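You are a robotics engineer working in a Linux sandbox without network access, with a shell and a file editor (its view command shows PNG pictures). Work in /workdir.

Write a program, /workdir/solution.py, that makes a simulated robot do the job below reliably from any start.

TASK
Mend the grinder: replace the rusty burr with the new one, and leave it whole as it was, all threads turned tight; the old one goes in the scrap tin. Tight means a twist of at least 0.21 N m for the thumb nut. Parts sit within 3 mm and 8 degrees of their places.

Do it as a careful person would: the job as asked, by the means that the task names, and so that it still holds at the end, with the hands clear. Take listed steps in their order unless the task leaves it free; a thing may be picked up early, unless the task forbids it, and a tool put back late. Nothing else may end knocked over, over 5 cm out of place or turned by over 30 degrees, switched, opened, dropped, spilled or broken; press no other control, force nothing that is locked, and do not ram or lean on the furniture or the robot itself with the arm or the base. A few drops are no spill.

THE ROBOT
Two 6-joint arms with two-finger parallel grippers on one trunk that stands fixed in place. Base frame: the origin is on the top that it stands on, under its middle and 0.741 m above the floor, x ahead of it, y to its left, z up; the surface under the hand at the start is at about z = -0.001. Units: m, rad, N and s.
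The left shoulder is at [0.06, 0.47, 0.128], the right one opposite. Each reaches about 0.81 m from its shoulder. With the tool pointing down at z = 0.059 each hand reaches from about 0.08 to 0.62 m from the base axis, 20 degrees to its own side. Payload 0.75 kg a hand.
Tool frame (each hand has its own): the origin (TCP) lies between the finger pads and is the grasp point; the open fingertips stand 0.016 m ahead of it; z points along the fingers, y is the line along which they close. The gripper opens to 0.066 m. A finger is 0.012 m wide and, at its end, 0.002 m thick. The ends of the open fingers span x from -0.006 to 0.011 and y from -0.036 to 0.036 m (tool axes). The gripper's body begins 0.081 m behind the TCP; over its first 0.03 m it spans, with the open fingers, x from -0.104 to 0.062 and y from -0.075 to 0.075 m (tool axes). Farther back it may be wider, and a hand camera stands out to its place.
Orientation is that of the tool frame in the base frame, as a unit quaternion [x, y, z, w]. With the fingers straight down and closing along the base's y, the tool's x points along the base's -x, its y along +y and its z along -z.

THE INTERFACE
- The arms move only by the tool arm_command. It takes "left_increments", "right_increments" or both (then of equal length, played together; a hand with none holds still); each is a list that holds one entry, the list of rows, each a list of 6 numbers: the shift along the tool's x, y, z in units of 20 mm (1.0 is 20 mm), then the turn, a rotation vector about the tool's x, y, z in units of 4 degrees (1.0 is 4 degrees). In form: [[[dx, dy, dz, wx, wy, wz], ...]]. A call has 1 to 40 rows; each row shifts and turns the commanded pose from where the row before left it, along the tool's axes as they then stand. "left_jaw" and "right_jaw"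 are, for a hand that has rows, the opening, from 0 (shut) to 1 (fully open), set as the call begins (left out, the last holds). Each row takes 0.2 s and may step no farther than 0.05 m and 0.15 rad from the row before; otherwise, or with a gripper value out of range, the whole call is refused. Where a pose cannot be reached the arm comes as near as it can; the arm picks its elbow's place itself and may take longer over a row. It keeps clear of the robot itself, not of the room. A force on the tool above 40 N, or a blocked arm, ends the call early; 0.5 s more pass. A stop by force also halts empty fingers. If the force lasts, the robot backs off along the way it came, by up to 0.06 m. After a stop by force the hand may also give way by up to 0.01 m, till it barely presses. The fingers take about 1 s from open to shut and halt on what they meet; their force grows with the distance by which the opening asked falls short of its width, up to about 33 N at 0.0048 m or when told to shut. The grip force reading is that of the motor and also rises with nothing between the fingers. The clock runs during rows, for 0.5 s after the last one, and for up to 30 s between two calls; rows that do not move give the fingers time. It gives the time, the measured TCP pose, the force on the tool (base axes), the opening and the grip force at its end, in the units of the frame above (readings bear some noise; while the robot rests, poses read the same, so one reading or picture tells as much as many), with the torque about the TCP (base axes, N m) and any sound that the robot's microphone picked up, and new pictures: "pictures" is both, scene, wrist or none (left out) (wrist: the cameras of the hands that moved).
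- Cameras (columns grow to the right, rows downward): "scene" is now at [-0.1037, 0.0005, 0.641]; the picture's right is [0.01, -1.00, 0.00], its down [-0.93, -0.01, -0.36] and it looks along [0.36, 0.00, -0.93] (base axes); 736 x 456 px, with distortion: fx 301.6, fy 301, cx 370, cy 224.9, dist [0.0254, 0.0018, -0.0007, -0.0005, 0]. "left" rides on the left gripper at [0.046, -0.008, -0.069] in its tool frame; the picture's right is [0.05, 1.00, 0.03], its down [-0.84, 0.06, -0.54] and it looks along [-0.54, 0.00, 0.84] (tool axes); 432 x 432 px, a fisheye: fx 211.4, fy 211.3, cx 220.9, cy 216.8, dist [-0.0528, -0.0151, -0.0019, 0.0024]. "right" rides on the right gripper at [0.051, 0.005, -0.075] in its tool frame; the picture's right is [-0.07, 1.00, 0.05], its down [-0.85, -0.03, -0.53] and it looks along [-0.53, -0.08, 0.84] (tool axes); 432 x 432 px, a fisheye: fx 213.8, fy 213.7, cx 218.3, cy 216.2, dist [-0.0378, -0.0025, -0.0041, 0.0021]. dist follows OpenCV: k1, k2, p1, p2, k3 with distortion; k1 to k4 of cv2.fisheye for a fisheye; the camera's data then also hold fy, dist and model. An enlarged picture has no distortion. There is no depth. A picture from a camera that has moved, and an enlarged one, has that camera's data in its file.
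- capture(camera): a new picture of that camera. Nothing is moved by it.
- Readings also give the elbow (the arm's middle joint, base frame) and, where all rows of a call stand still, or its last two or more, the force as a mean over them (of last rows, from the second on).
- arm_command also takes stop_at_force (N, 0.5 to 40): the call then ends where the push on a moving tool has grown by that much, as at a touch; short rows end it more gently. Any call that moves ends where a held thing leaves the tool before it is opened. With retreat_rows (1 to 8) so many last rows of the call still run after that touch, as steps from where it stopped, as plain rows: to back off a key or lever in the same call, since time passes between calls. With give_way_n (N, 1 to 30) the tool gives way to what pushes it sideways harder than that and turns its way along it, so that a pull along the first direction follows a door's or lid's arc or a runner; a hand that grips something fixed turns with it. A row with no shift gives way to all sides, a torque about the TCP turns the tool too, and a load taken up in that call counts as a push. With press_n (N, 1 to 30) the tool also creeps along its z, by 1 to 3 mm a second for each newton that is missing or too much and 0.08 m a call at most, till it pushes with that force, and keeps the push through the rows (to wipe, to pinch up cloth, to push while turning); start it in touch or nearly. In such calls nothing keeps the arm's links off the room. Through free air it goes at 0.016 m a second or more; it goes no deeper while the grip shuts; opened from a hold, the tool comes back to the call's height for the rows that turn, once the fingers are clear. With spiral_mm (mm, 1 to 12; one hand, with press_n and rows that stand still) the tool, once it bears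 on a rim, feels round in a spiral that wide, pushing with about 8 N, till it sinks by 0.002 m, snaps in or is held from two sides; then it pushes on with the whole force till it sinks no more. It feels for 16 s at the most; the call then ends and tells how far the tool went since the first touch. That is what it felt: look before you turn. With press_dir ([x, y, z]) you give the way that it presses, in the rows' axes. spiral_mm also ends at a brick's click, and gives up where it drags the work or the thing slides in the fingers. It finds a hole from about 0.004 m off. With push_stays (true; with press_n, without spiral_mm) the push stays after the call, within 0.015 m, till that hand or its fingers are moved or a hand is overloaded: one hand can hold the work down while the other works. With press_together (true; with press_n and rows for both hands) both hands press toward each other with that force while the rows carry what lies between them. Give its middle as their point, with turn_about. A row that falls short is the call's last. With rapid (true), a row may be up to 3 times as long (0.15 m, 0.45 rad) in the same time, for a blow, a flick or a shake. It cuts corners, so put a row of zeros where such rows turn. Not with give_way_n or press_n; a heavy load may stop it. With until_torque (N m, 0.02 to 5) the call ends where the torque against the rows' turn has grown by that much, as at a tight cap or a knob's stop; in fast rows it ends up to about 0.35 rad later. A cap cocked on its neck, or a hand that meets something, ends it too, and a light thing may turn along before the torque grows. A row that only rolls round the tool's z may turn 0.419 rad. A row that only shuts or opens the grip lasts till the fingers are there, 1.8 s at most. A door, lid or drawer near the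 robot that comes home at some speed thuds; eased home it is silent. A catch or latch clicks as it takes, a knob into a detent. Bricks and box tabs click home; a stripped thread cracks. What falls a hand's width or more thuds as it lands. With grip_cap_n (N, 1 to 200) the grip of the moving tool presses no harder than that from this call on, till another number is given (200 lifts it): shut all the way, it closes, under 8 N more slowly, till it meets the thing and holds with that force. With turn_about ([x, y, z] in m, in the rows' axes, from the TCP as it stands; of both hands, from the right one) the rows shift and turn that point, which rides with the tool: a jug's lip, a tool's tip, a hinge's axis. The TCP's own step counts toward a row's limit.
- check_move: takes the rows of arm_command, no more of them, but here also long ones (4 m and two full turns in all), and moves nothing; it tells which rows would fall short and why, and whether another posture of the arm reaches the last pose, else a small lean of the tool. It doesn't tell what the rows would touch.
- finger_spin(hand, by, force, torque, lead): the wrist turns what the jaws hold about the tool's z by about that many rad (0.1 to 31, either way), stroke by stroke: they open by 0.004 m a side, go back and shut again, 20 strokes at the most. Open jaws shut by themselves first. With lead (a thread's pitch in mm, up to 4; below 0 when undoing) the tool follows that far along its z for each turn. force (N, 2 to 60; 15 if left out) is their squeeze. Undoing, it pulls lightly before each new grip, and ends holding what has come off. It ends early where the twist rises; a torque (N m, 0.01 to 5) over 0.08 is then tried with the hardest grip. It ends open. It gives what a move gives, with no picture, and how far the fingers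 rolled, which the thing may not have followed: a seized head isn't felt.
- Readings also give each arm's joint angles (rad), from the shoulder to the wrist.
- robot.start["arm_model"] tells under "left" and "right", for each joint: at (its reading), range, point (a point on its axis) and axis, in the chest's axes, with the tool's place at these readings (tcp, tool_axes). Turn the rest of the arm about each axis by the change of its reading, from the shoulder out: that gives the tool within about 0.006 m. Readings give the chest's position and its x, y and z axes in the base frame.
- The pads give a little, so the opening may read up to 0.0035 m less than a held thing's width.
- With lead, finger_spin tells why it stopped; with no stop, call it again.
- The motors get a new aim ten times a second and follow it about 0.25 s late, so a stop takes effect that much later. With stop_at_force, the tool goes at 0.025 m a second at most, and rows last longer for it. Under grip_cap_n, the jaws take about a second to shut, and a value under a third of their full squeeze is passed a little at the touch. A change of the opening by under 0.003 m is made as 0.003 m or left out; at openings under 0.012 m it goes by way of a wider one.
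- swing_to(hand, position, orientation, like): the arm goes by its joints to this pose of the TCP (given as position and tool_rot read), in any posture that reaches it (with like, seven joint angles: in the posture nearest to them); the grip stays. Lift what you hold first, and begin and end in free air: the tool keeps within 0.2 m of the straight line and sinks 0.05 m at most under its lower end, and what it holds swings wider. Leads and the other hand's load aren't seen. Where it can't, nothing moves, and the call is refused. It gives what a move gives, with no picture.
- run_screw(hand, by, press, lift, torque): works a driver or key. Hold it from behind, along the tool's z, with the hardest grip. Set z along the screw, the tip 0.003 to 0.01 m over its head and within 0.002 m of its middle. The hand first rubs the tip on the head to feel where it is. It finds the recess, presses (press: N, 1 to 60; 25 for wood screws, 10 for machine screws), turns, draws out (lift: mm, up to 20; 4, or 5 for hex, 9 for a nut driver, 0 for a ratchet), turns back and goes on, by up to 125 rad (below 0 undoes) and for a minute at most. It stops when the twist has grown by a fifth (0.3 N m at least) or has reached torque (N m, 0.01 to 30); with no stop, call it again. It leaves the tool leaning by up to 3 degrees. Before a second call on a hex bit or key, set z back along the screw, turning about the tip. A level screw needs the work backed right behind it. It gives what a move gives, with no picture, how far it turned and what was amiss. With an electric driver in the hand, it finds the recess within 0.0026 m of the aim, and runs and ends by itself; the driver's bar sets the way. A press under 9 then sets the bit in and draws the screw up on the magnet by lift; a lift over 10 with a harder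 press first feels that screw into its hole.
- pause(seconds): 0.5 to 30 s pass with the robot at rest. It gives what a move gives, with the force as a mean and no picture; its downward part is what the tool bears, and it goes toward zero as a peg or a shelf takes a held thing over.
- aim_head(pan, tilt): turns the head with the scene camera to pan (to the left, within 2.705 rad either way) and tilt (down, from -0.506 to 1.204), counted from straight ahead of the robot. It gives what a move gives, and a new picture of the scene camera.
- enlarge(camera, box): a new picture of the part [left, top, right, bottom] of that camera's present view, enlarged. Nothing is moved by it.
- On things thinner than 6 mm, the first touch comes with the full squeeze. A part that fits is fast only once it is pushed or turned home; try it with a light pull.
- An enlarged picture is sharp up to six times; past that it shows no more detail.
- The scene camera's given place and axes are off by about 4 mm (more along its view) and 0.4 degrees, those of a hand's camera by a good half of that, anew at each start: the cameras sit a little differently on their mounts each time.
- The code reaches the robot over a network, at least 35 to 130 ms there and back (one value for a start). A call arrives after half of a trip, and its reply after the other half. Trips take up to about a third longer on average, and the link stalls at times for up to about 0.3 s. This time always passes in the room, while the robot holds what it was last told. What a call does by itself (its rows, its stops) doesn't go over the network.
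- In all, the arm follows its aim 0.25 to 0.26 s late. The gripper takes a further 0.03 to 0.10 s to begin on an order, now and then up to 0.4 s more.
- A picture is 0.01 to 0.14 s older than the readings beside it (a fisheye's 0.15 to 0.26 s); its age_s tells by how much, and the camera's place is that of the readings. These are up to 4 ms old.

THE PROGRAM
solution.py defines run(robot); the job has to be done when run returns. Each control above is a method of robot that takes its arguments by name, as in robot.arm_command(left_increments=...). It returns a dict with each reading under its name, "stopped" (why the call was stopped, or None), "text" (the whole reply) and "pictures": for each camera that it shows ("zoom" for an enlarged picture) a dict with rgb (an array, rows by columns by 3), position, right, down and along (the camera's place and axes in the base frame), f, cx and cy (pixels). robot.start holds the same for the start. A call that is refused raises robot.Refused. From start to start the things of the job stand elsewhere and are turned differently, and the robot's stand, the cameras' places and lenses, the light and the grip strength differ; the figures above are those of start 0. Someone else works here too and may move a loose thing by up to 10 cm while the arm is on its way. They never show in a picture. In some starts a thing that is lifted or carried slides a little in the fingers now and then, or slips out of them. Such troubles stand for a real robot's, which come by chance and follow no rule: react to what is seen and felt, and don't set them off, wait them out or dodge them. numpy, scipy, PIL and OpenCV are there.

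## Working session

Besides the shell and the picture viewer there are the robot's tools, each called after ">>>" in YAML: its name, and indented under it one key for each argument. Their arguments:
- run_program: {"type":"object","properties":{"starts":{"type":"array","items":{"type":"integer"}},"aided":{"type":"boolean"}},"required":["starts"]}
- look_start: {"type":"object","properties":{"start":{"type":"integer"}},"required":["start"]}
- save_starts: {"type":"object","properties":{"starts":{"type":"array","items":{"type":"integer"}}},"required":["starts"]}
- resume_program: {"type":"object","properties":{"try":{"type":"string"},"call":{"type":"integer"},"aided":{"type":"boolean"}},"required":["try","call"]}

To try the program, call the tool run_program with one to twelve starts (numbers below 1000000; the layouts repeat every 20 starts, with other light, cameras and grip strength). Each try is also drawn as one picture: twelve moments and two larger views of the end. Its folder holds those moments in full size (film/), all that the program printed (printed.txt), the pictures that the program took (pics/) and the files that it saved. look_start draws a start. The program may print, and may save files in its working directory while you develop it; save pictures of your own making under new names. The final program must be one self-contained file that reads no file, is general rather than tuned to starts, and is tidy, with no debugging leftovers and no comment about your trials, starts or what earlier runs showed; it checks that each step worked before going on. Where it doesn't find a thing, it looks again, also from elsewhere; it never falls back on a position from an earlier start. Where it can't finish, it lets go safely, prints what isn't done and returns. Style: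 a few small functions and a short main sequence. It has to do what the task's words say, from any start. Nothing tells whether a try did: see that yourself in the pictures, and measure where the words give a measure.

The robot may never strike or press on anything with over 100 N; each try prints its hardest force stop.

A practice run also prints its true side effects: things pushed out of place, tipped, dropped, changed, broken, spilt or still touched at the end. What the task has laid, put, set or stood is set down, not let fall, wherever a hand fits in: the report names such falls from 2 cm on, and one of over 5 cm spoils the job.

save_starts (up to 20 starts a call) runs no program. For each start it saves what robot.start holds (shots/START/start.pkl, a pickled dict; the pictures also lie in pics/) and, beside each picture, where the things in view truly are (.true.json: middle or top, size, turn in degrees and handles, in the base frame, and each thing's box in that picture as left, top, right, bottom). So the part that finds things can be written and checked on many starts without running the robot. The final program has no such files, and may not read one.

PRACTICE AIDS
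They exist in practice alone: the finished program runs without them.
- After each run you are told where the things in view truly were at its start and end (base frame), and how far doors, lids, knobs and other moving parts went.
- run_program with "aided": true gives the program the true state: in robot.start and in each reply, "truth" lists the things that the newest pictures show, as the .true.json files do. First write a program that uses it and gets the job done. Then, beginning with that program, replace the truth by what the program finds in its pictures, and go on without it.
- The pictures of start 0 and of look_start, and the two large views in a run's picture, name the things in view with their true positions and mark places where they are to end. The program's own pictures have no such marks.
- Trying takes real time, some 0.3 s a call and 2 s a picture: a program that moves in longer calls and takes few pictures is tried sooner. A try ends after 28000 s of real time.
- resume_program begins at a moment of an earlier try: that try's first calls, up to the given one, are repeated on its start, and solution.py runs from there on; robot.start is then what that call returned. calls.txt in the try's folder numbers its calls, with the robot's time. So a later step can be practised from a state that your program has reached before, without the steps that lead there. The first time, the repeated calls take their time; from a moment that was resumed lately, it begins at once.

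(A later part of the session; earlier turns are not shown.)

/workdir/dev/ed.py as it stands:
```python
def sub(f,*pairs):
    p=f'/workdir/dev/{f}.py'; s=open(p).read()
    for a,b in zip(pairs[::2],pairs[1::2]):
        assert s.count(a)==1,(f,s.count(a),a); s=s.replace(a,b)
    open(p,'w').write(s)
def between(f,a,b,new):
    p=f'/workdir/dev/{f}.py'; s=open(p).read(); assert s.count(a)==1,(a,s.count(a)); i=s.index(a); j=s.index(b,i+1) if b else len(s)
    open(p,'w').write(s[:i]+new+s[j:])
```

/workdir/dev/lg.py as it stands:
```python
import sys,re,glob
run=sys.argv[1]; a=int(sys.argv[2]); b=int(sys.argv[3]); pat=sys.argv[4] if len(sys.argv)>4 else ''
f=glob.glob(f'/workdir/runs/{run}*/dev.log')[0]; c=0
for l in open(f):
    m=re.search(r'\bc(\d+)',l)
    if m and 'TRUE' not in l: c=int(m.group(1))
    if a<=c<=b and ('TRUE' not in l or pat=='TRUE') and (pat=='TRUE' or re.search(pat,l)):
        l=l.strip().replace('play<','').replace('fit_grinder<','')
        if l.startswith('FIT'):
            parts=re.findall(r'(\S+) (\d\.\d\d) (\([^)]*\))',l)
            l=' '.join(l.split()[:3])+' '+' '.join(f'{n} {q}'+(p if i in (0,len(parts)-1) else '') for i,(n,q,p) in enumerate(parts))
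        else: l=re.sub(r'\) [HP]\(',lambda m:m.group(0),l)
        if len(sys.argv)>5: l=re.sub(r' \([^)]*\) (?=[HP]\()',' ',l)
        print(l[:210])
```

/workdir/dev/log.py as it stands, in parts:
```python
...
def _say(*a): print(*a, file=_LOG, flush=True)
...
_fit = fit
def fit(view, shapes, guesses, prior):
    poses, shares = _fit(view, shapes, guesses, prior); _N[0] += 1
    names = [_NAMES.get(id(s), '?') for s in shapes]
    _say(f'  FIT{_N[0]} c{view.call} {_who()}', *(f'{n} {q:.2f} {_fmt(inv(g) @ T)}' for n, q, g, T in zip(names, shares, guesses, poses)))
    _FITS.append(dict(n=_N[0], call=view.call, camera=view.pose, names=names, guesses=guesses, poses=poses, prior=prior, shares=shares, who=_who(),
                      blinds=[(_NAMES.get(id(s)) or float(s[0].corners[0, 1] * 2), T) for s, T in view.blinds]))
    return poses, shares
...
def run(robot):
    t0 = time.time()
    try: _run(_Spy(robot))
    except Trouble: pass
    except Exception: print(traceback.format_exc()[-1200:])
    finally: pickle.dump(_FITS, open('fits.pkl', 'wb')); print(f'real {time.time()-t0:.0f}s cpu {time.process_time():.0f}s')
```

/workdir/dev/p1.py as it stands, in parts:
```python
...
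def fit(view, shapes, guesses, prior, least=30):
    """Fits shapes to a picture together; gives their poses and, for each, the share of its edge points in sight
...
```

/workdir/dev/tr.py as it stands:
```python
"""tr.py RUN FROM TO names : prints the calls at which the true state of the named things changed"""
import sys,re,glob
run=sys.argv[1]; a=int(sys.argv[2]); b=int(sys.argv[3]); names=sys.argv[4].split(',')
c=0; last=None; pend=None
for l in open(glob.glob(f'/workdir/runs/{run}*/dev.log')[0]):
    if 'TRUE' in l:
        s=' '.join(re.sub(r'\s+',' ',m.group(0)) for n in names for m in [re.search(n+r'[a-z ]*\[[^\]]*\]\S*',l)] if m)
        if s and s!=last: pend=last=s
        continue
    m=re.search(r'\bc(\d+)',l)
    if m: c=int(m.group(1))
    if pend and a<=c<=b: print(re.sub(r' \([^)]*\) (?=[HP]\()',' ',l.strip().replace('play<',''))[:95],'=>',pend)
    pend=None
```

>>> run_program:
  starts: [1,3,4,6,8,9,10,11,13,17,18,19]
  aided: true

```text
start 1: the program ran to its end; ended at 219 s after 129 calls; force stops 0; side effects: none; picture: runs/018_start1/film.png
truly, at the start (base frame, m): new burr middle [0.084, -0.23, 0.022], turned 156.0 degrees; brass hopper middle [0.172, -0.098, 0.114], turned -90.0 degrees; grinder handle middle [0.172, -0.132, 0.17], turned -90.0 degrees; thumb nut middle [0.172, -0.098, 0.174], turned 143.0 degrees; rusty burr middle [0.172, -0.098, 0.097], turned -90.0 degrees; scrap tin top [0.118, 0.096, 0.004], turned -91.0 degrees; leaflet middle [0.401, -0.227, 0.133], turned -95.0 degrees
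truly, at the end (base frame, m): new burr middle [0.084, -0.23, 0.022], turned 156.0 degrees; brass hopper middle [0.172, -0.098, 0.114], turned -90.0 degrees; grinder handle middle [0.172, -0.133, 0.168], turned -90.0 degrees; thumb nut middle [-0.041, -0.224, 0.008], turned -175.0 degrees; rusty burr middle [0.172, -0.098, 0.097], turned -90.0 degrees; scrap tin top [0.118, 0.096, 0.004], turned -91.0 degrees; scrap tin middle [0.118, 0.096, 0.014], turned -91.0 degrees; leaflet middle [0.401, -0.227, 0.133], turned -95.0 degrees
Traceback (most recent call last):
  File "solution.py", line 1190, in run
    try: _run(_Spy(robot))
         ~~~~^^^^^^^^^^^^^
  File "solution.py", line 1130, in run
    while steps and attempt(bench, *steps[0][1:]):
                    ~~~~~~~^^^^^^^^^^^^^^^^^^^^^^
  File "solution.py", line 1115, in attempt
    job(bench, *things)
    ~~~^^^^^^^^^^^^^^^^
  File "solution.py", line 1041, in lay_aside
    set_down(bench, hand, hover(bench, hand, places, 0.05))
    ~~~~~~~~^^^^^^^^^^^^^^^^^^^^^^^^^^^^^^^^^^^^^^^^^^^^^^^
  File "solution.py", line 901, in set_down
    look_again(bench, hand, part, 4)
    ~~~~~~~~~~^^^^^^^^^^^^^^^^^^^^^^
  File "solution.py", line 863, in look_again
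    if not sight(bench, hand, thing, [thing.pose], doubt, spin):
           ~~~~~^^^^^^^^^^^^^^^^^^^^^^^^^^^^^^^^^^^^^^^^^^^^^^^
  File "solution.py", line 669, in sight
    (seen,), (share,) = fit(view, [thing.shape], [T], shared(pose(middle), loose, [T]) + spread(0, (0, 0, 8)), 110)
                        ~~~^^^^^^^^^^^^^^^^^^^^^^^^^^^^^^^^^^^^^^^^^^^^^^^^^^^^^^^^^^^^^^^^^^^^^^^^^^^^^^^^^^^^^^^^
TypeError: fit() takes 4 positional arguments but 5 were given

real 229s cpu 16s

start 3: the program ran to its end; ended at 209 s after 119 calls; force stops 0; side effects: none; picture: runs/018_start3/film.png
truly, at the start (base frame, m): new burr middle [0.193, -0.205, 0.02], turned 174.0 degrees; brass hopper middle [0.229, -0.115, 0.112], turned -84.0 degrees; grinder handle middle [0.232, -0.149, 0.168], turned -84.0 degrees; thumb nut middle [0.229, -0.115, 0.173], turned -70.0 degrees; rusty burr middle [0.229, -0.115, 0.095], turned -84.0 degrees; scrap tin top [0.197, 0.171, 0.002], turned -71.0 degrees; leaflet middle [0.493, -0.244, 0.131], turned -96.0 degrees; scrap tin middle [0.197, 0.171, 0.012], turned -71.0 degrees
truly, at the end (base frame, m): new burr middle [0.193, -0.205, 0.02], turned 174.0 degrees; brass hopper middle [0.229, -0.115, 0.112], turned -84.0 degrees; grinder handle middle [0.232, -0.15, 0.166], turned -84.0 degrees; thumb nut middle [0.059, -0.194, 0.007], turned 28.0 degrees; rusty burr middle [0.229, -0.115, 0.095], turned -84.0 degrees; scrap tin top [0.197, 0.171, 0.002], turned -71.0 degrees; scrap tin middle [0.197, 0.171, 0.012], turned -71.0 degrees; leaflet middle [0.493, -0.244, 0.131], turned -96.0 degrees
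Traceback (most recent call last):
  File "solution.py", line 1190, in run
    try: _run(_Spy(robot))
         ~~~~^^^^^^^^^^^^^
  File "solution.py", line 1130, in run
    while steps and attempt(bench, *steps[0][1:]):
                    ~~~~~~~^^^^^^^^^^^^^^^^^^^^^^
  File "solution.py", line 1115, in attempt
    job(bench, *things)
    ~~~^^^^^^^^^^^^^^^^
  File "solution.py", line 1041, in lay_aside
    set_down(bench, hand, hover(bench, hand, places, 0.05))
    ~~~~~~~~^^^^^^^^^^^^^^^^^^^^^^^^^^^^^^^^^^^^^^^^^^^^^^^
  File "solution.py", line 901, in set_down
    look_again(bench, hand, part, 4)
    ~~~~~~~~~~^^^^^^^^^^^^^^^^^^^^^^
  File "solution.py", line 863, in look_again
    if not sight(bench, hand, thing, [thing.pose], doubt, spin):
           ~~~~~^^^^^^^^^^^^^^^^^^^^^^^^^^^^^^^^^^^^^^^^^^^^^^^
  File "solution.py", line 669, in sight
    (seen,), (share,) = fit(view, [thing.shape], [T], shared(pose(middle), loose, [T]) + spread(0, (0, 0, 8)), 110)
                        ~~~^^^^^^^^^^^^^^^^^^^^^^^^^^^^^^^^^^^^^^^^^^^^^^^^^^^^^^^^^^^^^^^^^^^^^^^^^^^^^^^^^^^^^^^^
TypeError: fit() takes 4 positional arguments but 5 were given

real 228s cpu 16s

start 4: the program ran to its end; ended at 236 s after 133 calls; force stops 0; side effects: none; picture: runs/018_start4/film.png
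truly, at the start (base frame, m): new burr middle [0.135, -0.167, 0.022], turned 141.0 degrees; brass hopper middle [0.216, -0.067, 0.114], turned -84.0 degrees; grinder handle middle [0.219, -0.101, 0.171], turned -84.0 degrees; thumb nut middle [0.216, -0.067, 0.173], turned -84.0 degrees; rusty burr middle [0.216, -0.067, 0.097], turned -84.0 degrees; scrap tin top [0.303, 0.194, 0.004], turned -121.0 degrees; leaflet middle [0.442, -0.202, 0.132], turned -79.0 degrees; scrap tin middle [0.303, 0.194, 0.014], turned -121.0 degrees
truly, at the end (base frame, m): new burr middle [0.135, -0.167, 0.022], turned 141.0 degrees; brass hopper middle [0.216, -0.067, 0.114], turned -84.0 degrees; grinder handle middle [0.219, -0.101, 0.17], turned -84.0 degrees; thumb nut middle [0.254, -0.241, 0.008], turned -133.0 degrees; rusty burr middle [0.216, -0.067, 0.097], turned -84.0 degrees; scrap tin top [0.303, 0.194, 0.004], turned -121.0 degrees; leaflet middle [0.442, -0.202, 0.132], turned -79.0 degrees; scrap tin middle [0.303, 0.194, 0.014], turned -121.0 degrees
Traceback (most recent call last):
  File "solution.py", line 1190, in run
    try: _run(_Spy(robot))
         ~~~~^^^^^^^^^^^^^
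  File "solution.py", line 1130, in run
    while steps and attempt(bench, *steps[0][1:]):
                    ~~~~~~~^^^^^^^^^^^^^^^^^^^^^^
  File "solution.py", line 1115, in attempt
    job(bench, *things)
    ~~~^^^^^^^^^^^^^^^^
  File "solution.py", line 1041, in lay_aside
    set_down(bench, hand, hover(bench, hand, places, 0.05))
    ~~~~~~~~^^^^^^^^^^^^^^^^^^^^^^^^^^^^^^^^^^^^^^^^^^^^^^^
  File "solution.py", line 901, in set_down
    look_again(bench, hand, part, 4)
    ~~~~~~~~~~^^^^^^^^^^^^^^^^^^^^^^
  File "solution.py", line 863, in look_again
    if not sight(bench, hand, thing, [thing.pose], doubt, spin):
           ~~~~~^^^^^^^^^^^^^^^^^^^^^^^^^^^^^^^^^^^^^^^^^^^^^^^
  File "solution.py", line 669, in sight
    (seen,), (share,) = fit(view, [thing.shape], [T], shared(pose(middle), loose, [T]) + spread(0, (0, 0, 8)), 110)
                        ~~~^^^^^^^^^^^^^^^^^^^^^^^^^^^^^^^^^^^^^^^^^^^^^^^^^^^^^^^^^^^^^^^^^^^^^^^^^^^^^^^^^^^^^^^^
TypeError: fit() takes 4 positional arguments but 5 were given

real 249s cpu 16s

start 6: the program ran to its end; ended at 183 s after 86 calls; force stops 0; side effects: none; picture: runs/018_start6/film.png
truly, at the start (base frame, m): new burr middle [0.298, -0.115, 0.02], turned -39.0 degrees; brass hopper middle [0.376, -0.045, 0.112], turned -95.0 degrees; grinder handle middle [0.373, -0.079, 0.167], turned -95.0 degrees; thumb nut middle [0.376, -0.045, 0.174], turned 126.0 degrees; rusty burr middle [0.376, -0.045, 0.095], turned -95.0 degrees; scrap tin top [0.35, 0.134, 0.002], turned -91.0 degrees; scrap tin middle [0.35, 0.134, 0.012], turned -91.0 degrees
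truly, at the end (base frame, m): new burr middle [0.298, -0.115, 0.02], turned -39.0 degrees; brass hopper middle [0.376, -0.045, 0.112], turned -95.0 degrees; grinder handle middle [0.373, -0.079, 0.167], turned -94.0 degrees; thumb nut middle [0.376, -0.045, 0.179], turned 177.0 degrees; rusty burr middle [0.376, -0.045, 0.095], turned -95.0 degrees; scrap tin top [0.35, 0.134, 0.002], turned -91.0 degrees; leaflet middle [0.635, -0.378, 0.131], turned -85.0 degrees
[c78] Trouble: the thumb nut slipped out of the fingers.
[c81] Trouble: the right arm does not get through.
Traceback (most recent call last):
  File "solution.py", line 1190, in run
    try: _run(_Spy(robot))
         ~~~~^^^^^^^^^^^^^
  File "solution.py", line 1130, in run
    while steps and attempt(bench, *steps[0][1:]):
                    ~~~~~~~^^^^^^^^^^^^^^^^^^^^^^
  File "solution.py", line 1115, in attempt
    job(bench, *things)
    ~~~^^^^^^^^^^^^^^^^
  File "solution.py", line 1037, in lay_aside
    find(bench, part)
    ~~~~^^^^^^^^^^^^^
  File "solution.py", line 697, in find
    share = sight(bench, camera, thing, sweep(camera.glance(), thing, bench.table, nooks) + perches, 4, True, share) or share
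            ~~~~~^^^^^^^^^^^^^^^^^^^^^^^^^^^^^^^^^^^^^^^^^^^^^^^^^^^^^^^^^^^^^^^^^^^^^^^^^^^^^^^^^^^^^^^^^^^^^^^^^^^
  File "solution.py", line 669, in sight
    (seen,), (share,) = fit(view, [thing.shape], [T], shared(pose(middle), loose, [T]) + spread(0, (0, 0, 8)), 110)
                        ~~~^^^^^^^^^^^^^^^^^^^^^^^^^^^^^^^^^^^^^^^^^^^^^^^^^^^^^^^^^^^^^^^^^^^^^^^^^^^^^^^^^^^^^^^^
TypeError: fit() takes 4 positional arguments but 5 were given

real 197s cpu 18s

start 8: the program ran to its end; ended at 340 s after 223 calls; force stops 0; side effects: none; picture: runs/018_start8/film.png
truly, at the start (base frame, m): new burr middle [0.368, -0.135, 0.021], turned 65.0 degrees; brass hopper middle [0.332, -0.012, 0.113], turned -84.0 degrees; grinder handle middle [0.336, -0.046, 0.169], turned -84.0 degrees; thumb nut middle [0.332, -0.012, 0.173], turned 174.0 degrees; rusty burr middle [0.332, -0.012, 0.096], turned -84.0 degrees; scrap tin top [0.179, 0.14, 0.003], turned -60.0 degrees; scrap tin middle [0.179, 0.14, 0.013], turned -60.0 degrees; leaflet middle [0.616, -0.14, 0.132], turned -73.0 degrees
truly, at the end (base frame, m): new burr middle [0.368, -0.135, 0.021], turned 65.0 degrees; brass hopper middle [0.332, -0.012, 0.113], turned -83.0 degrees; grinder handle middle [0.336, -0.047, 0.167], turned -83.0 degrees; thumb nut middle [0.22, 0.082, 0.008], turned 110.0 degrees; rusty burr middle [0.332, -0.012, 0.096], turned -84.0 degrees; scrap tin top [0.174, 0.148, 0.003], turned -62.0 degrees
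[c218] Trouble: the thumb nut is not on the shaft.
Traceback (most recent call last):
  File "solution.py", line 1190, in run
    try: _run(_Spy(robot))
         ~~~~^^^^^^^^^^^^^
  File "solution.py", line 1130, in run
    while steps and attempt(bench, *steps[0][1:]):
                    ~~~~~~~^^^^^^^^^^^^^^^^^^^^^^
  File "solution.py", line 1115, in attempt
    job(bench, *things)
    ~~~^^^^^^^^^^^^^^^^
  File "solution.py", line 1037, in lay_aside
    find(bench, part)
    ~~~~^^^^^^^^^^^^^
  File "solution.py", line 697, in find
    share = sight(bench, camera, thing, sweep(camera.glance(), thing, bench.table, nooks) + perches, 4, True, share) or share
            ~~~~~^^^^^^^^^^^^^^^^^^^^^^^^^^^^^^^^^^^^^^^^^^^^^^^^^^^^^^^^^^^^^^^^^^^^^^^^^^^^^^^^^^^^^^^^^^^^^^^^^^^
  File "solution.py", line 669, in sight
    (seen,), (share,) = fit(view, [thing.shape], [T], shared(pose(middle), loose, [T]) + spread(0, (0, 0, 8)), 110)
                        ~~~^^^^^^^^^^^^^^^^^^^^^^^^^^^^^^^^^^^^^^^^^^^^^^^^^^^^^^^^^^^^^^^^^^^^^^^^^^^^^^^^^^^^^^^^
TypeError: fit() takes 4 positional arguments but 5 were given

real 327s cpu 23s

start 9: the program ran to its end; ended at 216 s after 105 calls; force stops 0; side effects: none; picture: runs/018_start9/film.png
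truly, at the start (base frame, m): new burr middle [0.248, -0.194, 0.019], turned -35.0 degrees; brass hopper middle [0.323, -0.072, 0.111], turned -95.0 degrees; grinder handle middle [0.32, -0.105, 0.168], turned -95.0 degrees; thumb nut middle [0.323, -0.072, 0.17], turned -95.0 degrees; rusty burr middle [0.323, -0.072, 0.094], turned -95.0 degrees; scrap tin top [0.315, 0.206, 0.001], turned -121.0 degrees; leaflet middle [0.504, -0.321, 0.129], turned -86.0 degrees; scrap tin middle [0.315, 0.206, 0.011], turned -121.0 degrees
truly, at the end (base frame, m): new burr middle [0.248, -0.194, 0.019], turned -35.0 degrees; brass hopper middle [0.323, -0.072, 0.111], turned -95.0 degrees; grinder handle middle [0.32, -0.107, 0.165], turned -95.0 degrees; thumb nut middle [0.302, -0.074, 0.13], turned -56.0 degrees; rusty burr middle [0.323, -0.072, 0.094], turned -95.0 degrees; scrap tin top [0.315, 0.206, 0.001], turned -121.0 degrees; leaflet middle [0.504, -0.321, 0.129], turned -86.0 degrees; scrap tin middle [0.315, 0.206, 0.011], turned -121.0 degrees
[c101] Trouble: the thumb nut is not on the shaft.
Traceback (most recent call last):
  File "solution.py", line 1190, in run
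    try: _run(_Spy(robot))
         ~~~~^^^^^^^^^^^^^
  File "solution.py", line 1130, in run
    while steps and attempt(bench, *steps[0][1:]):
                    ~~~~~~~^^^^^^^^^^^^^^^^^^^^^^
  File "solution.py", line 1115, in attempt
    job(bench, *things)
    ~~~^^^^^^^^^^^^^^^^
  File "solution.py", line 1037, in lay_aside
    find(bench, part)
    ~~~~^^^^^^^^^^^^^
  File "solution.py", line 697, in find
    share = sight(bench, camera, thing, sweep(camera.glance(), thing, bench.table, nooks) + perches, 4, True, share) or share
            ~~~~~^^^^^^^^^^^^^^^^^^^^^^^^^^^^^^^^^^^^^^^^^^^^^^^^^^^^^^^^^^^^^^^^^^^^^^^^^^^^^^^^^^^^^^^^^^^^^^^^^^^
  File "solution.py", line 669, in sight
    (seen,), (share,) = fit(view, [thing.shape], [T], shared(pose(middle), loose, [T]) + spread(0, (0, 0, 8)), 110)
                        ~~~^^^^^^^^^^^^^^^^^^^^^^^^^^^^^^^^^^^^^^^^^^^^^^^^^^^^^^^^^^^^^^^^^^^^^^^^^^^^^^^^^^^^^^^^
TypeError: fit() takes 4 positional arguments but 5 were given

real 219s cpu 18s

start 10: the program ran to its end; ended at 199 s after 117 calls; force stops 0; side effects: none; picture: runs/018_start10/film.png
truly, at the start (base frame, m): new burr middle [0.149, -0.279, 0.02], turned 21.0 degrees; brass hopper middle [0.172, -0.039, 0.112], turned -91.0 degrees; grinder handle middle [0.172, -0.074, 0.167], turned -91.0 degrees; thumb nut middle [0.172, -0.039, 0.174], turned -135.0 degrees; rusty burr middle [0.172, -0.039, 0.095], turned -91.0 degrees; scrap tin top [0.148, 0.155, 0.002], turned -90.0 degrees; leaflet middle [0.389, -0.281, 0.131], turned -95.0 degrees
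truly, at the end (base frame, m): new burr middle [0.149, -0.279, 0.02], turned 21.0 degrees; brass hopper middle [0.172, -0.039, 0.112], turned -91.0 degrees; grinder handle middle [0.171, -0.074, 0.166], turned -91.0 degrees; thumb nut middle [0.086, -0.202, 0.007], turned 15.0 degrees; rusty burr middle [0.172, -0.039, 0.095], turned -91.0 degrees; scrap tin top [0.148, 0.155, 0.002], turned -90.0 degrees; leaflet middle [0.389, -0.281, 0.131], turned -95.0 degrees; scrap tin middle [0.148, 0.155, 0.012], turned -90.0 degrees
Traceback (most recent call last):
  File "solution.py", line 1190, in run
    try: _run(_Spy(robot))
         ~~~~^^^^^^^^^^^^^
  File "solution.py", line 1130, in run
    while steps and attempt(bench, *steps[0][1:]):
                    ~~~~~~~^^^^^^^^^^^^^^^^^^^^^^
  File "solution.py", line 1115, in attempt
    job(bench, *things)
    ~~~^^^^^^^^^^^^^^^^
  File "solution.py", line 1041, in lay_aside
    set_down(bench, hand, hover(bench, hand, places, 0.05))
    ~~~~~~~~^^^^^^^^^^^^^^^^^^^^^^^^^^^^^^^^^^^^^^^^^^^^^^^
  File "solution.py", line 901, in set_down
    look_again(bench, hand, part, 4)
    ~~~~~~~~~~^^^^^^^^^^^^^^^^^^^^^^
  File "solution.py", line 863, in look_again
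    if not sight(bench, hand, thing, [thing.pose], doubt, spin):
           ~~~~~^^^^^^^^^^^^^^^^^^^^^^^^^^^^^^^^^^^^^^^^^^^^^^^
  File "solution.py", line 669, in sight
    (seen,), (share,) = fit(view, [thing.shape], [T], shared(pose(middle), loose, [T]) + spread(0, (0, 0, 8)), 110)
                        ~~~^^^^^^^^^^^^^^^^^^^^^^^^^^^^^^^^^^^^^^^^^^^^^^^^^^^^^^^^^^^^^^^^^^^^^^^^^^^^^^^^^^^^^^^^
TypeError: fit() takes 4 positional arguments but 5 were given

real 222s cpu 16s

start 11: the program ran to its end; ended at 209 s after 118 calls; force stops 0; side effects: spicemill nut is still touched; picture: runs/018_start11/film.png
truly, at the start (base frame, m): new burr middle [0.302, -0.113, 0.012], turned -128.0 degrees; brass hopper middle [0.303, -0.006, 0.104], turned -93.0 degrees; grinder handle middle [0.302, -0.04, 0.16], turned -93.0 degrees; thumb nut middle [0.303, -0.006, 0.165], turned -14.0 degrees; rusty burr middle [0.303, -0.006, 0.087], turned -93.0 degrees; scrap tin top [0.194, 0.128, -0.006], turned -75.0 degrees; scrap tin middle [0.194, 0.128, 0.004], turned -75.0 degrees; leaflet middle [0.604, -0.211, 0.123], turned -95.0 degrees
truly, at the end (base frame, m): new burr middle [0.302, -0.113, 0.012], turned -128.0 degrees; brass hopper middle [0.303, -0.006, 0.104], turned -93.0 degrees; grinder handle middle [0.301, -0.041, 0.158], turned -93.0 degrees; thumb nut middle [0.27, -0.472, 0.32], turned -23.0 degrees; rusty burr middle [0.303, -0.006, 0.087], turned -93.0 degrees; scrap tin top [0.194, 0.128, -0.006], turned -75.0 degrees
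[c102] Trouble: the place for the thumb nut is out of reach.
[c106] Trouble: the place for the thumb nut is out of reach.
[c107] Trouble: the place for the thumb nut is out of reach.
[c108] Trouble: the place for the thumb nut is out of reach.
[c109] Trouble: the place for the thumb nut is out of reach.
[c110] Trouble: the place for the thumb nut is out of reach.
[c111] Trouble: the place for the thumb nut is out of reach.
[c112] Trouble: the place for the thumb nut is out of reach.
[c113] Trouble: the place for the thumb nut is out of reach.
[c114] Trouble: the place for the thumb nut is out of reach.
[c115] Trouble: the place for the thumb nut is out of reach.
[c116] Trouble: the place for the thumb nut is out of reach.
[c117] Trouble: the place for the thumb nut is out of reach.
[c118] Trouble: the place for the thumb nut is out of reach.
Not done: take off the thumb nut; take off the crank; take off the hopper; put the rusty burr in the scrap tin; put on the new burr; put on the hopper; put on the crank; put on the thumb nut; tighten the thumb nut; check that the rusty burr is still in the scrap tin; get the hands clear.
real 234s cpu 17s

start 13: the program ran to its end; ended at 238 s after 127 calls; force stops 0; side effects: none; picture: runs/018_start13/film.png
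truly, at the start (base frame, m): new burr middle [0.036, -0.104, 0.021], turned 175.0 degrees; brass hopper middle [0.214, 0.006, 0.113], turned -92.0 degrees; grinder handle middle [0.213, -0.028, 0.17], turned -92.0 degrees; thumb nut middle [0.214, 0.006, 0.172], turned -92.0 degrees; rusty burr middle [0.214, 0.006, 0.096], turned -92.0 degrees; scrap tin top [0.232, 0.164, 0.003], turned -122.0 degrees; scrap tin middle [0.232, 0.164, 0.013], turned -122.0 degrees; leaflet middle [0.537, -0.196, 0.131], turned -94.0 degrees
truly, at the end (base frame, m): new burr middle [0.036, -0.104, 0.021], turned 175.0 degrees; brass hopper middle [0.214, 0.006, 0.113], turned -92.0 degrees; grinder handle middle [0.213, -0.028, 0.17], turned -92.0 degrees; thumb nut middle [0.255, -0.172, 0.007], turned -178.0 degrees; rusty burr middle [0.214, 0.006, 0.096], turned -92.0 degrees; scrap tin top [0.232, 0.164, 0.003], turned -122.0 degrees; leaflet middle [0.537, -0.196, 0.131], turned -94.0 degrees; scrap tin middle [0.232, 0.164, 0.013], turned -122.0 degrees
Traceback (most recent call last):
  File "solution.py", line 1190, in run
    try: _run(_Spy(robot))
         ~~~~^^^^^^^^^^^^^
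  File "solution.py", line 1130, in run
    while steps and attempt(bench, *steps[0][1:]):
                    ~~~~~~~^^^^^^^^^^^^^^^^^^^^^^
  File "solution.py", line 1115, in attempt
    job(bench, *things)
    ~~~^^^^^^^^^^^^^^^^
  File "solution.py", line 1041, in lay_aside
    set_down(bench, hand, hover(bench, hand, places, 0.05))
    ~~~~~~~~^^^^^^^^^^^^^^^^^^^^^^^^^^^^^^^^^^^^^^^^^^^^^^^
  File "solution.py", line 901, in set_down
    look_again(bench, hand, part, 4)
    ~~~~~~~~~~^^^^^^^^^^^^^^^^^^^^^^
  File "solution.py", line 863, in look_again
    if not sight(bench, hand, thing, [thing.pose], doubt, spin):
           ~~~~~^^^^^^^^^^^^^^^^^^^^^^^^^^^^^^^^^^^^^^^^^^^^^^^
  File "solution.py", line 669, in sight
    (seen,), (share,) = fit(view, [thing.shape], [T], shared(pose(middle), loose, [T]) + spread(0, (0, 0, 8)), 110)
                        ~~~^^^^^^^^^^^^^^^^^^^^^^^^^^^^^^^^^^^^^^^^^^^^^^^^^^^^^^^^^^^^^^^^^^^^^^^^^^^^^^^^^^^^^^^^
TypeError: fit() takes 4 positional arguments but 5 were given

real 253s cpu 17s

start 17: the program ran to its end; ended at 209 s after 93 calls; force stops 0; side effects: none; picture: runs/018_start17/film.png
truly, at the start (base frame, m): new burr middle [0.08, -0.076, 0.022], turned -77.0 degrees; brass hopper middle [0.147, 0.036, 0.114], turned -83.0 degrees; grinder handle middle [0.15, 0.003, 0.171], turned -83.0 degrees; thumb nut middle [0.147, 0.036, 0.173], turned -83.0 degrees; rusty burr middle [0.147, 0.036, 0.097], turned -83.0 degrees; scrap tin top [0.111, 0.21, 0.004], turned -82.0 degrees; leaflet middle [0.375, -0.223, 0.132], turned -83.0 degrees; scrap tin middle [0.111, 0.21, 0.014], turned -82.0 degrees
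truly, at the end (base frame, m): new burr middle [0.08, -0.076, 0.022], turned -77.0 degrees; brass hopper middle [0.146, 0.036, 0.114], turned -84.0 degrees; grinder handle middle [0.15, 0.001, 0.168], turned -83.0 degrees; thumb nut middle [0.124, 0.036, 0.132], turned -78.0 degrees; rusty burr middle [0.147, 0.036, 0.097], turned -83.0 degrees; scrap tin top [0.111, 0.21, 0.004], turned -82.0 degrees; leaflet middle [0.375, -0.223, 0.132], turned -83.0 degrees; scrap tin middle [0.111, 0.21, 0.014], turned -82.0 degrees
[c88] Trouble: the thumb nut is not on the shaft.
Traceback (most recent call last):
  File "solution.py", line 1190, in run
    try: _run(_Spy(robot))
         ~~~~^^^^^^^^^^^^^
  File "solution.py", line 1130, in run
    while steps and attempt(bench, *steps[0][1:]):
                    ~~~~~~~^^^^^^^^^^^^^^^^^^^^^^
  File "solution.py", line 1115, in attempt
    job(bench, *things)
    ~~~^^^^^^^^^^^^^^^^
  File "solution.py", line 1037, in lay_aside
    find(bench, part)
    ~~~~^^^^^^^^^^^^^
  File "solution.py", line 697, in find
    share = sight(bench, camera, thing, sweep(camera.glance(), thing, bench.table, nooks) + perches, 4, True, share) or share
            ~~~~~^^^^^^^^^^^^^^^^^^^^^^^^^^^^^^^^^^^^^^^^^^^^^^^^^^^^^^^^^^^^^^^^^^^^^^^^^^^^^^^^^^^^^^^^^^^^^^^^^^^
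  File "solution.py", line 669, in sight
    (seen,), (share,) = fit(view, [thing.shape], [T], shared(pose(middle), loose, [T]) + spread(0, (0, 0, 8)), 110)
                        ~~~^^^^^^^^^^^^^^^^^^^^^^^^^^^^^^^^^^^^^^^^^^^^^^^^^^^^^^^^^^^^^^^^^^^^^^^^^^^^^^^^^^^^^^^^
TypeError: fit() takes 4 positional arguments but 5 were given

real 247s cpu 28s

start 18: the program ran to its end; ended at 237 s after 128 calls; force stops 0; side effects: none; picture: runs/018_start18/film.png
truly, at the start (base frame, m): new burr middle [0.412, -0.168, 0.021], turned 45.0 degrees; brass hopper middle [0.348, -0.03, 0.113], turned -86.0 degrees; grinder handle middle [0.35, -0.064, 0.17], turned -86.0 degrees; thumb nut middle [0.348, -0.03, 0.172], turned -86.0 degrees; rusty burr middle [0.348, -0.03, 0.096], turned -86.0 degrees; scrap tin top [0.228, 0.162, 0.003], turned -125.0 degrees; leaflet middle [0.578, -0.178, 0.131], turned -95.0 degrees
truly, at the end (base frame, m): new burr middle [0.412, -0.168, 0.021], turned 45.0 degrees; brass hopper middle [0.348, -0.03, 0.113], turned -86.0 degrees; grinder handle middle [0.35, -0.064, 0.17], turned -86.0 degrees; thumb nut middle [0.291, -0.201, 0.007], turned -157.0 degrees; rusty burr middle [0.348, -0.03, 0.096], turned -86.0 degrees; scrap tin top [0.228, 0.162, 0.003], turned -125.0 degrees; leaflet middle [0.578, -0.178, 0.131], turned -95.0 degrees; scrap tin middle [0.228, 0.162, 0.013], turned -125.0 degrees
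Traceback (most recent call last):
  File "solution.py", line 1190, in run
    try: _run(_Spy(robot))
         ~~~~^^^^^^^^^^^^^
  File "solution.py", line 1130, in run
    while steps and attempt(bench, *steps[0][1:]):
                    ~~~~~~~^^^^^^^^^^^^^^^^^^^^^^
  File "solution.py", line 1115, in attempt
    job(bench, *things)
    ~~~^^^^^^^^^^^^^^^^
  File "solution.py", line 1041, in lay_aside
    set_down(bench, hand, hover(bench, hand, places, 0.05))
    ~~~~~~~~^^^^^^^^^^^^^^^^^^^^^^^^^^^^^^^^^^^^^^^^^^^^^^^
  File "solution.py", line 901, in set_down
    look_again(bench, hand, part, 4)
    ~~~~~~~~~~^^^^^^^^^^^^^^^^^^^^^^
  File "solution.py", line 863, in look_again
    if not sight(bench, hand, thing, [thing.pose], doubt, spin):
           ~~~~~^^^^^^^^^^^^^^^^^^^^^^^^^^^^^^^^^^^^^^^^^^^^^^^
  File "solution.py", line 669, in sight
    (seen,), (share,) = fit(view, [thing.shape], [T], shared(pose(middle), loose, [T]) + spread(0, (0, 0, 8)), 110)
                        ~~~^^^^^^^^^^^^^^^^^^^^^^^^^^^^^^^^^^^^^^^^^^^^^^^^^^^^^^^^^^^^^^^^^^^^^^^^^^^^^^^^^^^^^^^^
TypeError: fit() takes 4 positional arguments but 5 were given

real 254s cpu 17s

start 19: the program ran to its end; ended at 204 s after 122 calls; force stops 0; side effects: none; picture: runs/018_start19/film.png
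truly, at the start (base frame, m): new burr middle [0.252, -0.204, 0.015], turned 130.0 degrees; brass hopper middle [0.344, -0.056, 0.107], turned -95.0 degrees; grinder handle middle [0.341, -0.091, 0.162], turned -95.0 degrees; thumb nut middle [0.344, -0.056, 0.169], turned -165.0 degrees; rusty burr middle [0.344, -0.056, 0.09], turned -95.0 degrees; scrap tin top [0.233, 0.223, -0.003], turned -131.0 degrees; leaflet middle [0.516, -0.315, 0.126], turned -87.0 degrees; scrap tin middle [0.233, 0.223, 0.007], turned -131.0 degrees
truly, at the end (base frame, m): new burr middle [0.252, -0.204, 0.015], turned 130.0 degrees; brass hopper middle [0.344, -0.056, 0.107], turned -95.0 degrees; grinder handle middle [0.341, -0.091, 0.161], turned -95.0 degrees; thumb nut middle [0.165, -0.102, 0.001], turned -88.0 degrees; rusty burr middle [0.344, -0.056, 0.09], turned -95.0 degrees; scrap tin top [0.233, 0.223, -0.003], turned -131.0 degrees; scrap tin middle [0.233, 0.223, 0.007], turned -131.0 degrees; leaflet middle [0.516, -0.315, 0.126], turned -87.0 degrees
Traceback (most recent call last):
  File "solution.py", line 1190, in run
    try: _run(_Spy(robot))
         ~~~~^^^^^^^^^^^^^
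  File "solution.py", line 1130, in run
    while steps and attempt(bench, *steps[0][1:]):
                    ~~~~~~~^^^^^^^^^^^^^^^^^^^^^^
  File "solution.py", line 1115, in attempt
    job(bench, *things)
    ~~~^^^^^^^^^^^^^^^^
  File "solution.py", line 1041, in lay_aside
    set_down(bench, hand, hover(bench, hand, places, 0.05))
    ~~~~~~~~^^^^^^^^^^^^^^^^^^^^^^^^^^^^^^^^^^^^^^^^^^^^^^^
  File "solution.py", line 901, in set_down
    look_again(bench, hand, part, 4)
    ~~~~~~~~~~^^^^^^^^^^^^^^^^^^^^^^
  File "solution.py", line 863, in look_again
    if not sight(bench, hand, thing, [thing.pose], doubt, spin):
           ~~~~~^^^^^^^^^^^^^^^^^^^^^^^^^^^^^^^^^^^^^^^^^^^^^^^
  File "solution.py", line 669, in sight
    (seen,), (share,) = fit(view, [thing.shape], [T], shared(pose(middle), loose, [T]) + spread(0, (0, 0, 8)), 110)
                        ~~~^^^^^^^^^^^^^^^^^^^^^^^^^^^^^^^^^^^^^^^^^^^^^^^^^^^^^^^^^^^^^^^^^^^^^^^^^^^^^^^^^^^^^^^^
TypeError: fit() takes 4 positional arguments but 5 were given

real 220s cpu 15s
```

```bash
cd /workdir/dev; python3 - <<'E'
from ed import *
sub('log','def fit(view, shapes, guesses, prior):\n    poses, shares = _fit(view, shapes, guesses, prior)','def fit(view, shapes, guesses, prior, *a):\n    poses, shares = _fit(view, shapes, guesses, prior, *a)',
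"except Exception: print(traceback.format_exc()[-1200:])","except Exception as e: _say(traceback.format_exc()); print('CRASH', repr(e)[:150], [f.name for f in traceback.extract_tb(e.__traceback__)][-4:])")
E
cd ..; python3 dev/tr.py 018_start17 55 90 thumb; python3 dev/lg.py 018_start17 76 88 '.' s | cut -c1-175; echo; python3 dev/tr.py 018_start9 80 101 thumb;  echo; python3 dev/tr.py 018_start8 190 220 thumb
```

```text
c61 t140 r move<turn_nut P(-0.1,0.5,170.8|h95.7 t0.4,-0.4) F[ -2 -13   0] M-0.05 w27.9 => thumb [147 36 180]y-11t0
c68 t158 r move<turn_nut P(0.2,0.3,172.2|h51.2 t0.4,0.1) F[0 2 4] M-0.05 w27.9 => thumb [146 36 181]y-55t0
c77 t178 r move<turn_nut P(0.3,-2.5,178.8|h6.0 t0.9,0.6) F[ -2 -14  -6] M-0.05 w27.9 => thumb [143 35 188]y-100t1
c78 t179 r open<unscrew H(1.8,-3.8,190.0|h-39.0 t-1.0,0.1) F[ -2 -14  -6] M-0.06 w51.8 => thumb [124 36 132]y-78t110
c76 t169 r close<grip_nut H(1.4,0.3,183.1|h5.6 t-0.8,-0.6) F[1 4 0] M0.03 w28.1
c77 t178 r move<turn_nut P(0.3,-2.5,178.8|h6.0 t0.9,0.6) F[ -2 -14  -6] M-0.05 w27.9
c78 t179 r open<unscrew H(1.8,-3.8,190.0|h-39.0 t-1.0,0.1) F[ -2 -14  -6] M-0.06 w51.8
c79 t180 r open<face_grinder H(1.8,-3.8,190.0|h-39.0 t-1.0,0.1) F[ -3 -14  -6] M-0.01 w51.8
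c80 t180 r move<go H(2.2,-3.9,213.3|h-39.0 t-1.1,0.1) F[ -3 -14  -7] M-0.02 w51.8
c81 t186 r move<go H(54.0,-15.9,223.2|h164.2 t0.3,-16.5) F[ 2 12  4] M0.01 w51.8
c82 t186 r move<go H(56.9,-17.0,230.8|h163.6 t-0.5,-17.3) F[ 2 10  3] M0.00 w51.8
c83 t187 r rest<look<locate H(57.4,-17.2,230.8|h163.6 t-0.5,-17.3) F[ 3 10  3] M0.07 w51.8
FIT29 c84 locate<face_grinder base 0.88(4.4,3.4,-5.2|h-0.2 t0.6,-0.8) burr 0.79 hopper 0.92 crank 0.84 nut 0.15(2.3,1.1,-5.5|h-6.8 t0.5,-0.8)
c85 t189 r move<go H(5.2,-3.5,209.7|h179.0 t-0.0,-20.1) F[-2 -9 -3] M-0.03 w51.8
c86 t190 r move<go H(-0.2,-0.9,204.7|h179.9 t-0.1,-20.2) F[-3 -9 -3] M-0.01 w51.8
c87 t191 r rest<look<locate H(-0.5,-0.2,204.5|h179.8 t-0.1,-20.2) F[ -3 -10  -4] M0.00 w51.8
FIT30 c88 locate<confirm base 0.93(-0.9,-1.5,-1.3|h0.4 t-0.1,-0.2) burr 0.76 hopper 0.86 crank 0.93 nut 0.41(-1.5,-1.3,-0.2|h4.1 t-0.1,-0.4)
TROUBLE c88 the thumb nut is not on the shaft

c82 t173 r move<turn_nut P(-0.1,0.6,172.1|h-5.9 t0.1,-0.3) F[-4 -4  4] M-0.02 w27.8 => thumb [324 -71 177]y-79t0
c89 t184 r close<grip_nut H(1.6,-0.2,182.6|h-6.3 t-0.1,-0.4) F[ 8 12  2] M0.03 w27.8 => thumb [323 -71 178]y-80t0
c90 t193 r move<turn_nut P(0.1,-3.0,177.1|h-50.5 t-0.4,0.7) F[-2 -3 -4] M-0.06 w27.8 => thumb [320 -71 183]y-124t0
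c91 t194 r open<unscrew H(1.1,-4.2,187.6|h-50.1 t-0.4,-0.3) F[ 1  0 -2] M0.00 w51.8 => thumb [302 -74 130]y-56t104

c199 t300 r move<turn_nut P(0.8,1.1,172.0|h67.9 t0.3,-0.1) F[ 9 13  0] M-0.02 w28.1 => thumb [332 -12 180]y-129t0
c211 t319 r move<turn_nut P(0.9,-2.3,183.5|h-156.9 t-0.8,-0.2) F[ -8 -11  -5] M-0.05 w28.1 => thumb [329 -13 191]y7t1
c212 t321 r open<unscrew H(2.8,-3.4,195.3|h-156.7 t-0.7,-12.3) F[-6 -9 -5] M-0.05 w51.9 => thumb [220 82 8]y110t180
```

```bash
cd /workdir; python3 dev/lg.py 018_start17 52 76 'move|close|open' s | cut -c1-120; echo; python3 dev/lg.py 018_start9 74 90 'move|close' s | cut -c1-120;  echo; python3 dev/lg.py 018_start8 199 211 'move|close' s | cut -c1-120
```

```text
c52 t112 r close<grip_nut H(0.7,-0.0,181.3|h4.9 t0.1,-0.2) F[ 2 11 10] M0.02 w28.1
c53 t121 r move<turn_nut P(0.3,0.9,169.8|h140.1 t-0.1,-0.9) F[ 1 -3  6] M-0.02 w28.1
c54 t122 r open<unscrew H(0.5,-0.8,182.2|h-39.2 t-0.2,0.2) F[-1 -2  0] M-0.04 w52.0
c55 t127 r move<go H(-1.2,-0.8,178.0|h7.0 t-0.0,-0.3) F[0 4 3] M0.00 w52.0
c58 t129 r move<settle H(0.2,-0.8,178.4|h4.2 t0.0,-0.5) F[-1 -7 -4] M0.01 w52.0
c59 t130 r move<settle H(0.6,-1.1,180.6|h4.2 t-0.1,-0.6) F[ -1 -10  -4] M0.00 w52.0
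c60 t131 r close<grip_nut H(0.9,0.3,181.0|h4.0 t0.2,-0.6) F[-1 -8  0] M0.01 w28.1
c61 t140 r move<turn_nut P(-0.1,0.5,170.8|h95.7 t0.4,-0.4) F[ -2 -13   0] M-0.05 w27.9
c62 t141 r open<unscrew H(1.4,0.5,182.5|h-39.6 t0.4,-0.6) F[ -2 -14  -5] M-0.02 w51.8
c63 t146 r move<go H(-1.3,-0.2,179.5|h6.7 t-0.1,-0.1) F[ 0 -8 -4] M0.01 w51.8
c66 t148 r move<settle H(-0.7,-0.5,180.1|h5.3 t0.1,-0.4) F[-1 -7 -3] M0.01 w51.8
c67 t149 r close<grip_nut H(-0.6,-0.1,182.2|h4.8 t0.3,-0.4) F[ -2 -12  -2] M-0.03 w27.9
c68 t158 r move<turn_nut P(0.2,0.3,172.2|h51.2 t0.4,0.1) F[0 2 4] M-0.05 w27.9
c69 t159 r open<unscrew H(-0.6,1.3,181.7|h-38.7 t0.3,-0.2) F[2 6 2] M-0.02 w51.8
c70 t164 r move<go H(-0.9,0.5,177.3|h6.8 t-0.3,-0.4) F[ 2 15  4] M-0.02 w51.8
c73 t166 r move<settle H(1.8,-0.5,184.2|h5.7 t-0.8,-0.9) F[-1 -7 -5] M-0.03 w51.8
c74 t167 r move<settle H(-1.2,0.6,182.4|h5.7 t-0.4,-0.2) F[ 2 12  3] M0.05 w51.8
c75 t168 r move<settle H(-0.5,0.1,182.8|h5.7 t-0.4,-0.4) F[1 9 1] M0.01 w51.8
c76 t169 r close<grip_nut H(1.4,0.3,183.1|h5.6 t-0.8,-0.6) F[1 4 0] M0.03 w28.1

c74 t158 r move<go H(-1.0,-1.9,186.1|h-4.7 t0.1,0.3) F[-4 -7 -2] M0.00 w51.8
c77 t160 r move<settle H(-1.4,-0.1,183.7|h-6.1 t0.6,0.6) F[3 4 4] M0.01 w51.8
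c78 t161 r move<settle H(-0.1,-0.6,178.4|h-6.2 t0.5,0.1) F[0 1 1] M0.00 w51.8
c79 t162 r move<settle H(1.7,-1.5,179.4|h-6.1 t0.3,-0.3) F[-5 -8 -4] M-0.01 w51.8
c80 t163 r move<settle H(0.5,0.6,182.9|h-6.1 t0.9,0.0) F[-2 -3  0] M0.00 w51.8
c81 t164 r close<grip_nut H(-0.1,-0.0,182.7|h-6.0 t0.9,0.0) F[ -7 -10  -3] M-0.06 w27.8
c82 t173 r move<turn_nut P(-0.1,0.6,172.1|h-5.9 t0.1,-0.3) F[-4 -4  4] M-0.02 w27.8
c84 t180 r move<go H(-1.5,4.0,176.0|h-4.8 t0.1,-0.1) F[4 5 0] M0.01 w51.8
c87 t182 r move<settle H(-1.6,0.6,181.4|h-6.6 t0.3,0.2) F[ 8 11  2] M0.00 w51.8
c88 t183 r move<settle H(0.1,-1.0,182.3|h-6.2 t-0.3,-0.1) F[ 4  6 -2] M-0.02 w51.8
c89 t184 r close<grip_nut H(1.6,-0.2,182.6|h-6.3 t-0.1,-0.4) F[ 8 12  2] M0.03 w27.8
c90 t193 r move<turn_nut P(0.1,-3.0,177.1|h-50.5 t-0.4,0.7) F[-2 -3 -4] M-0.06 w27.8

c199 t300 r move<turn_nut P(0.8,1.1,172.0|h67.9 t0.3,-0.1) F[ 9 13  0] M-0.02 w28.1
c201 t303 r move<lift H(0.9,-2.3,191.2|h-157.1 t0.6,-12.3) F[-1 -2 -4] M-0.04 w51.0
c202 t304 r move<lift H(0.7,-0.8,201.9|h-157.4 t-0.3,-12.6) F[-5 -7 -5] M-0.02 w51.0
c203 t304 r move<lift H(1.1,0.4,209.1|h-157.2 t-0.7,-12.4) F[ -8 -12  -6] M0.01 w51.0
c204 t308 r move<go H(0.9,0.2,201.6|h68.2 t0.0,-11.5) F[ -8 -15  -5] M0.06 w51.0
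c207 t311 r move<settle H(-0.9,2.5,170.3|h67.4 t-1.0,-11.6) F[ 7 17  4] M-0.05 w51.0
c208 t312 r move<settle H(-0.9,-0.8,180.0|h67.3 t-0.3,-11.9) F[ 8 15  3] M0.01 w51.0
c209 t313 r move<settle H(0.0,-0.1,182.5|h67.3 t-0.2,-12.2) F[ 4  8 -1] M0.07 w51.0
c210 t314 r close<grip_nut H(-0.6,-0.8,183.8|h67.3 t-0.1,-12.2) F[5 7 0] M0.07 w27.8
c211 t319 r move<turn_nut P(0.9,-2.3,183.5|h-156.9 t-0.8,-0.2) F[ -8 -11  -5] M-0.05 w28.1
```

```bash
cd /workdir; python3 dev/lg.py 018_start8 183 211 '.' | cut -c1-150
```

```text
c183 t274 r move<settle (329.3,-11.8,172.8|h-9.0 t-1.1,-11.9) H(-0.5,1.7,168.4|h66.9 t-1.1,-11.9) F[ 8 15  3] M-0.03 w51.0
c184 t275 r move<settle (327.1,-12.7,183.3|h-8.9 t-0.5,-12.0) H(-0.2,-0.6,178.9|h67.0 t-0.5,-12.0) F[ 3  3 -4] M0.00 w51.0
c185 t276 r move<settle (327.0,-12.3,189.1|h-9.0 t-0.1,-11.9) H(-0.6,-0.6,184.7|h66.9 t-0.1,-11.9) F[-1 -2 -4] M0.01 w51.0
c186 t277 r move<settle (327.9,-13.0,185.3|h-8.8 t-0.3,-12.3) H(0.3,0.1,180.9|h67.2 t-0.3,-12.3) F[ 2  4 -1] M0.02 w51.0
c187 t278 r close<grip_nut (328.0,-12.8,188.5|h-8.9 t-0.0,-12.3) H(0.2,0.2,184.1|h67.1 t-0.0,-12.3) F[3 6 0] M-0.06 w28.1
c188 t282 r move<turn_nut (328.6,-13.4,188.7|h127.1 t-0.8,-12.3) P(1.1,0.9,171.4|h-67.1 t-0.0,0.7) F[-8 -8 -9] M-0.09 w28.1
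c189 t284 r open<unscrew (328.8,-12.7,188.6|h127.1 t-0.8,-12.5) H(0.2,1.1,184.2|h-157.0 t-0.8,-12.5) F[6 6 4] M-0.02 w51.0
c190 t285 r move<lift (327.1,-14.2,200.8|h127.3 t-0.6,-12.6) H(1.3,-1.0,196.4|h-156.8 t-0.6,-12.6) F[-6 -8 -4] M-0.07 w51.0
c191 t286 r move<lift (328.3,-12.8,206.6|h127.5 t-1.3,-12.8) H(0.2,0.5,202.2|h-156.6 t-1.3,-12.8) F[-10 -12  -5] M-0.01 w51.0
c192 t286 r move<lift (328.8,-12.6,208.0|h127.1 t-1.0,-12.6) H(0.1,1.0,203.6|h-157.0 t-1.0,-12.6) F[ -8 -12  -6] M0.00 w51.0
c193 t290 r move<go (328.3,-13.2,204.7|h-7.7 t-0.5,-11.9) H(0.6,0.4,200.3|h68.2 t-0.5,-11.9) F[ -6 -14  -6] M0.08 w51.0
c194 t292 r rest<look<locate (328.4,-12.9,204.9|h-7.8 t-0.4,-11.9) H(0.3,0.6,200.5|h68.1 t-0.4,-11.9) F[ -7 -15  -6] M0.08 w51.0
FIT34 c195 locate<confirm base 0.92(0.4,-0.2,0.1|h-0.0 t-0.1,-0.1) burr 0.68 hopper 0.98 crank 0.81 nut 0.86(0.1,0.3,0.3|h-0.5 t-0.0,-0.1)
c196 t293 r move<settle (329.6,-10.7,173.5|h-8.4 t-1.6,-11.9) H(-1.5,2.3,169.2|h67.5 t-1.6,-11.9) F[ 9 17  4] M-0.01 w51.0
c197 t294 r move<settle (328.1,-13.0,187.0|h-8.7 t0.1,-12.0) H(0.4,0.3,182.6|h67.3 t0.1,-12.0) F[ 9 18  5] M-0.02 w51.0
c198 t296 r close<grip_nut (328.4,-12.7,186.3|h-8.9 t0.4,-12.1) H(0.1,0.6,181.9|h67.1 t0.4,-12.1) F[4 6 0] M0.02 w28.1
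c199 t300 r move<turn_nut (328.5,-12.9,186.7|h126.7 t0.0,-12.2) P(0.8,1.1,172.0|h67.9 t0.3,-0.1) F[ 9 13  0] M-0.02 w28.1
c200 t302 r open<unscrew (328.3,-13.4,188.2|h126.7 t0.1,-12.2) H(0.8,0.4,183.9|h-157.3 t0.1,-12.2) F[-4 -6 -2] M-0.02 w51.0
c201 t303 r move<lift (325.7,-14.2,195.6|h127.0 t0.6,-12.3) H(0.9,-2.3,191.2|h-157.1 t0.6,-12.3) F[-1 -2 -4] M-0.04 w51.0
c202 t304 r move<lift (327.1,-13.6,206.3|h126.7 t-0.3,-12.6) H(0.7,-0.8,201.9|h-157.4 t-0.3,-12.6) F[-5 -7 -5] M-0.02 w51.0
c203 t304 r move<lift (328.4,-13.7,213.5|h126.9 t-0.7,-12.4) H(1.1,0.4,209.1|h-157.2 t-0.7,-12.4) F[ -8 -12  -6] M0.01 w51.0
c204 t308 r move<go (328.1,-13.5,205.9|h-7.7 t0.0,-11.5) H(0.9,0.2,201.6|h68.2 t0.0,-11.5) F[ -8 -15  -5] M0.06 w51.0
c205 t310 r rest<look<locate (328.2,-13.4,205.7|h-7.8 t-0.1,-11.5) H(0.8,0.3,201.4|h68.1 t-0.1,-11.5) F[ -7 -14  -6] M0.07 w51.0
FIT35 c206 locate<confirm base 0.95(-0.1,-0.3,-0.1|h0.0 t-0.1,-0.0) burr 0.73 hopper 0.98 crank 0.83 nut 0.88(-0.1,0.2,-0.0|h-0.6 t0.0,0.1)
c207 t311 r move<settle (330.0,-11.3,174.6|h-8.5 t-1.0,-11.6) H(-0.9,2.5,170.3|h67.4 t-1.0,-11.6) F[ 7 17  4] M-0.05 w51.0
c208 t312 r move<settle (326.8,-12.1,184.3|h-8.7 t-0.3,-11.9) H(-0.9,-0.8,180.0|h67.3 t-0.3,-11.9) F[ 8 15  3] M0.01 w51.0
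c209 t313 r move<settle (327.6,-12.8,186.9|h-8.7 t-0.2,-12.2) H(0.0,-0.1,182.5|h67.3 t-0.2,-12.2) F[ 4  8 -1] M0.07 w51.0
c210 t314 r close<grip_nut (326.8,-12.4,188.2|h-8.7 t-0.1,-12.2) H(-0.6,-0.8,183.8|h67.3 t-0.1,-12.2) F[5 7 0] M0.07 w27.8
c211 t319 r move<turn_nut (326.0,-15.3,199.7|h127.2 t-1.0,-12.5) P(0.9,-2.3,183.5|h-156.9 t-0.8,-0.2) F[ -8 -11  -5] M-0.05 w28.1
```

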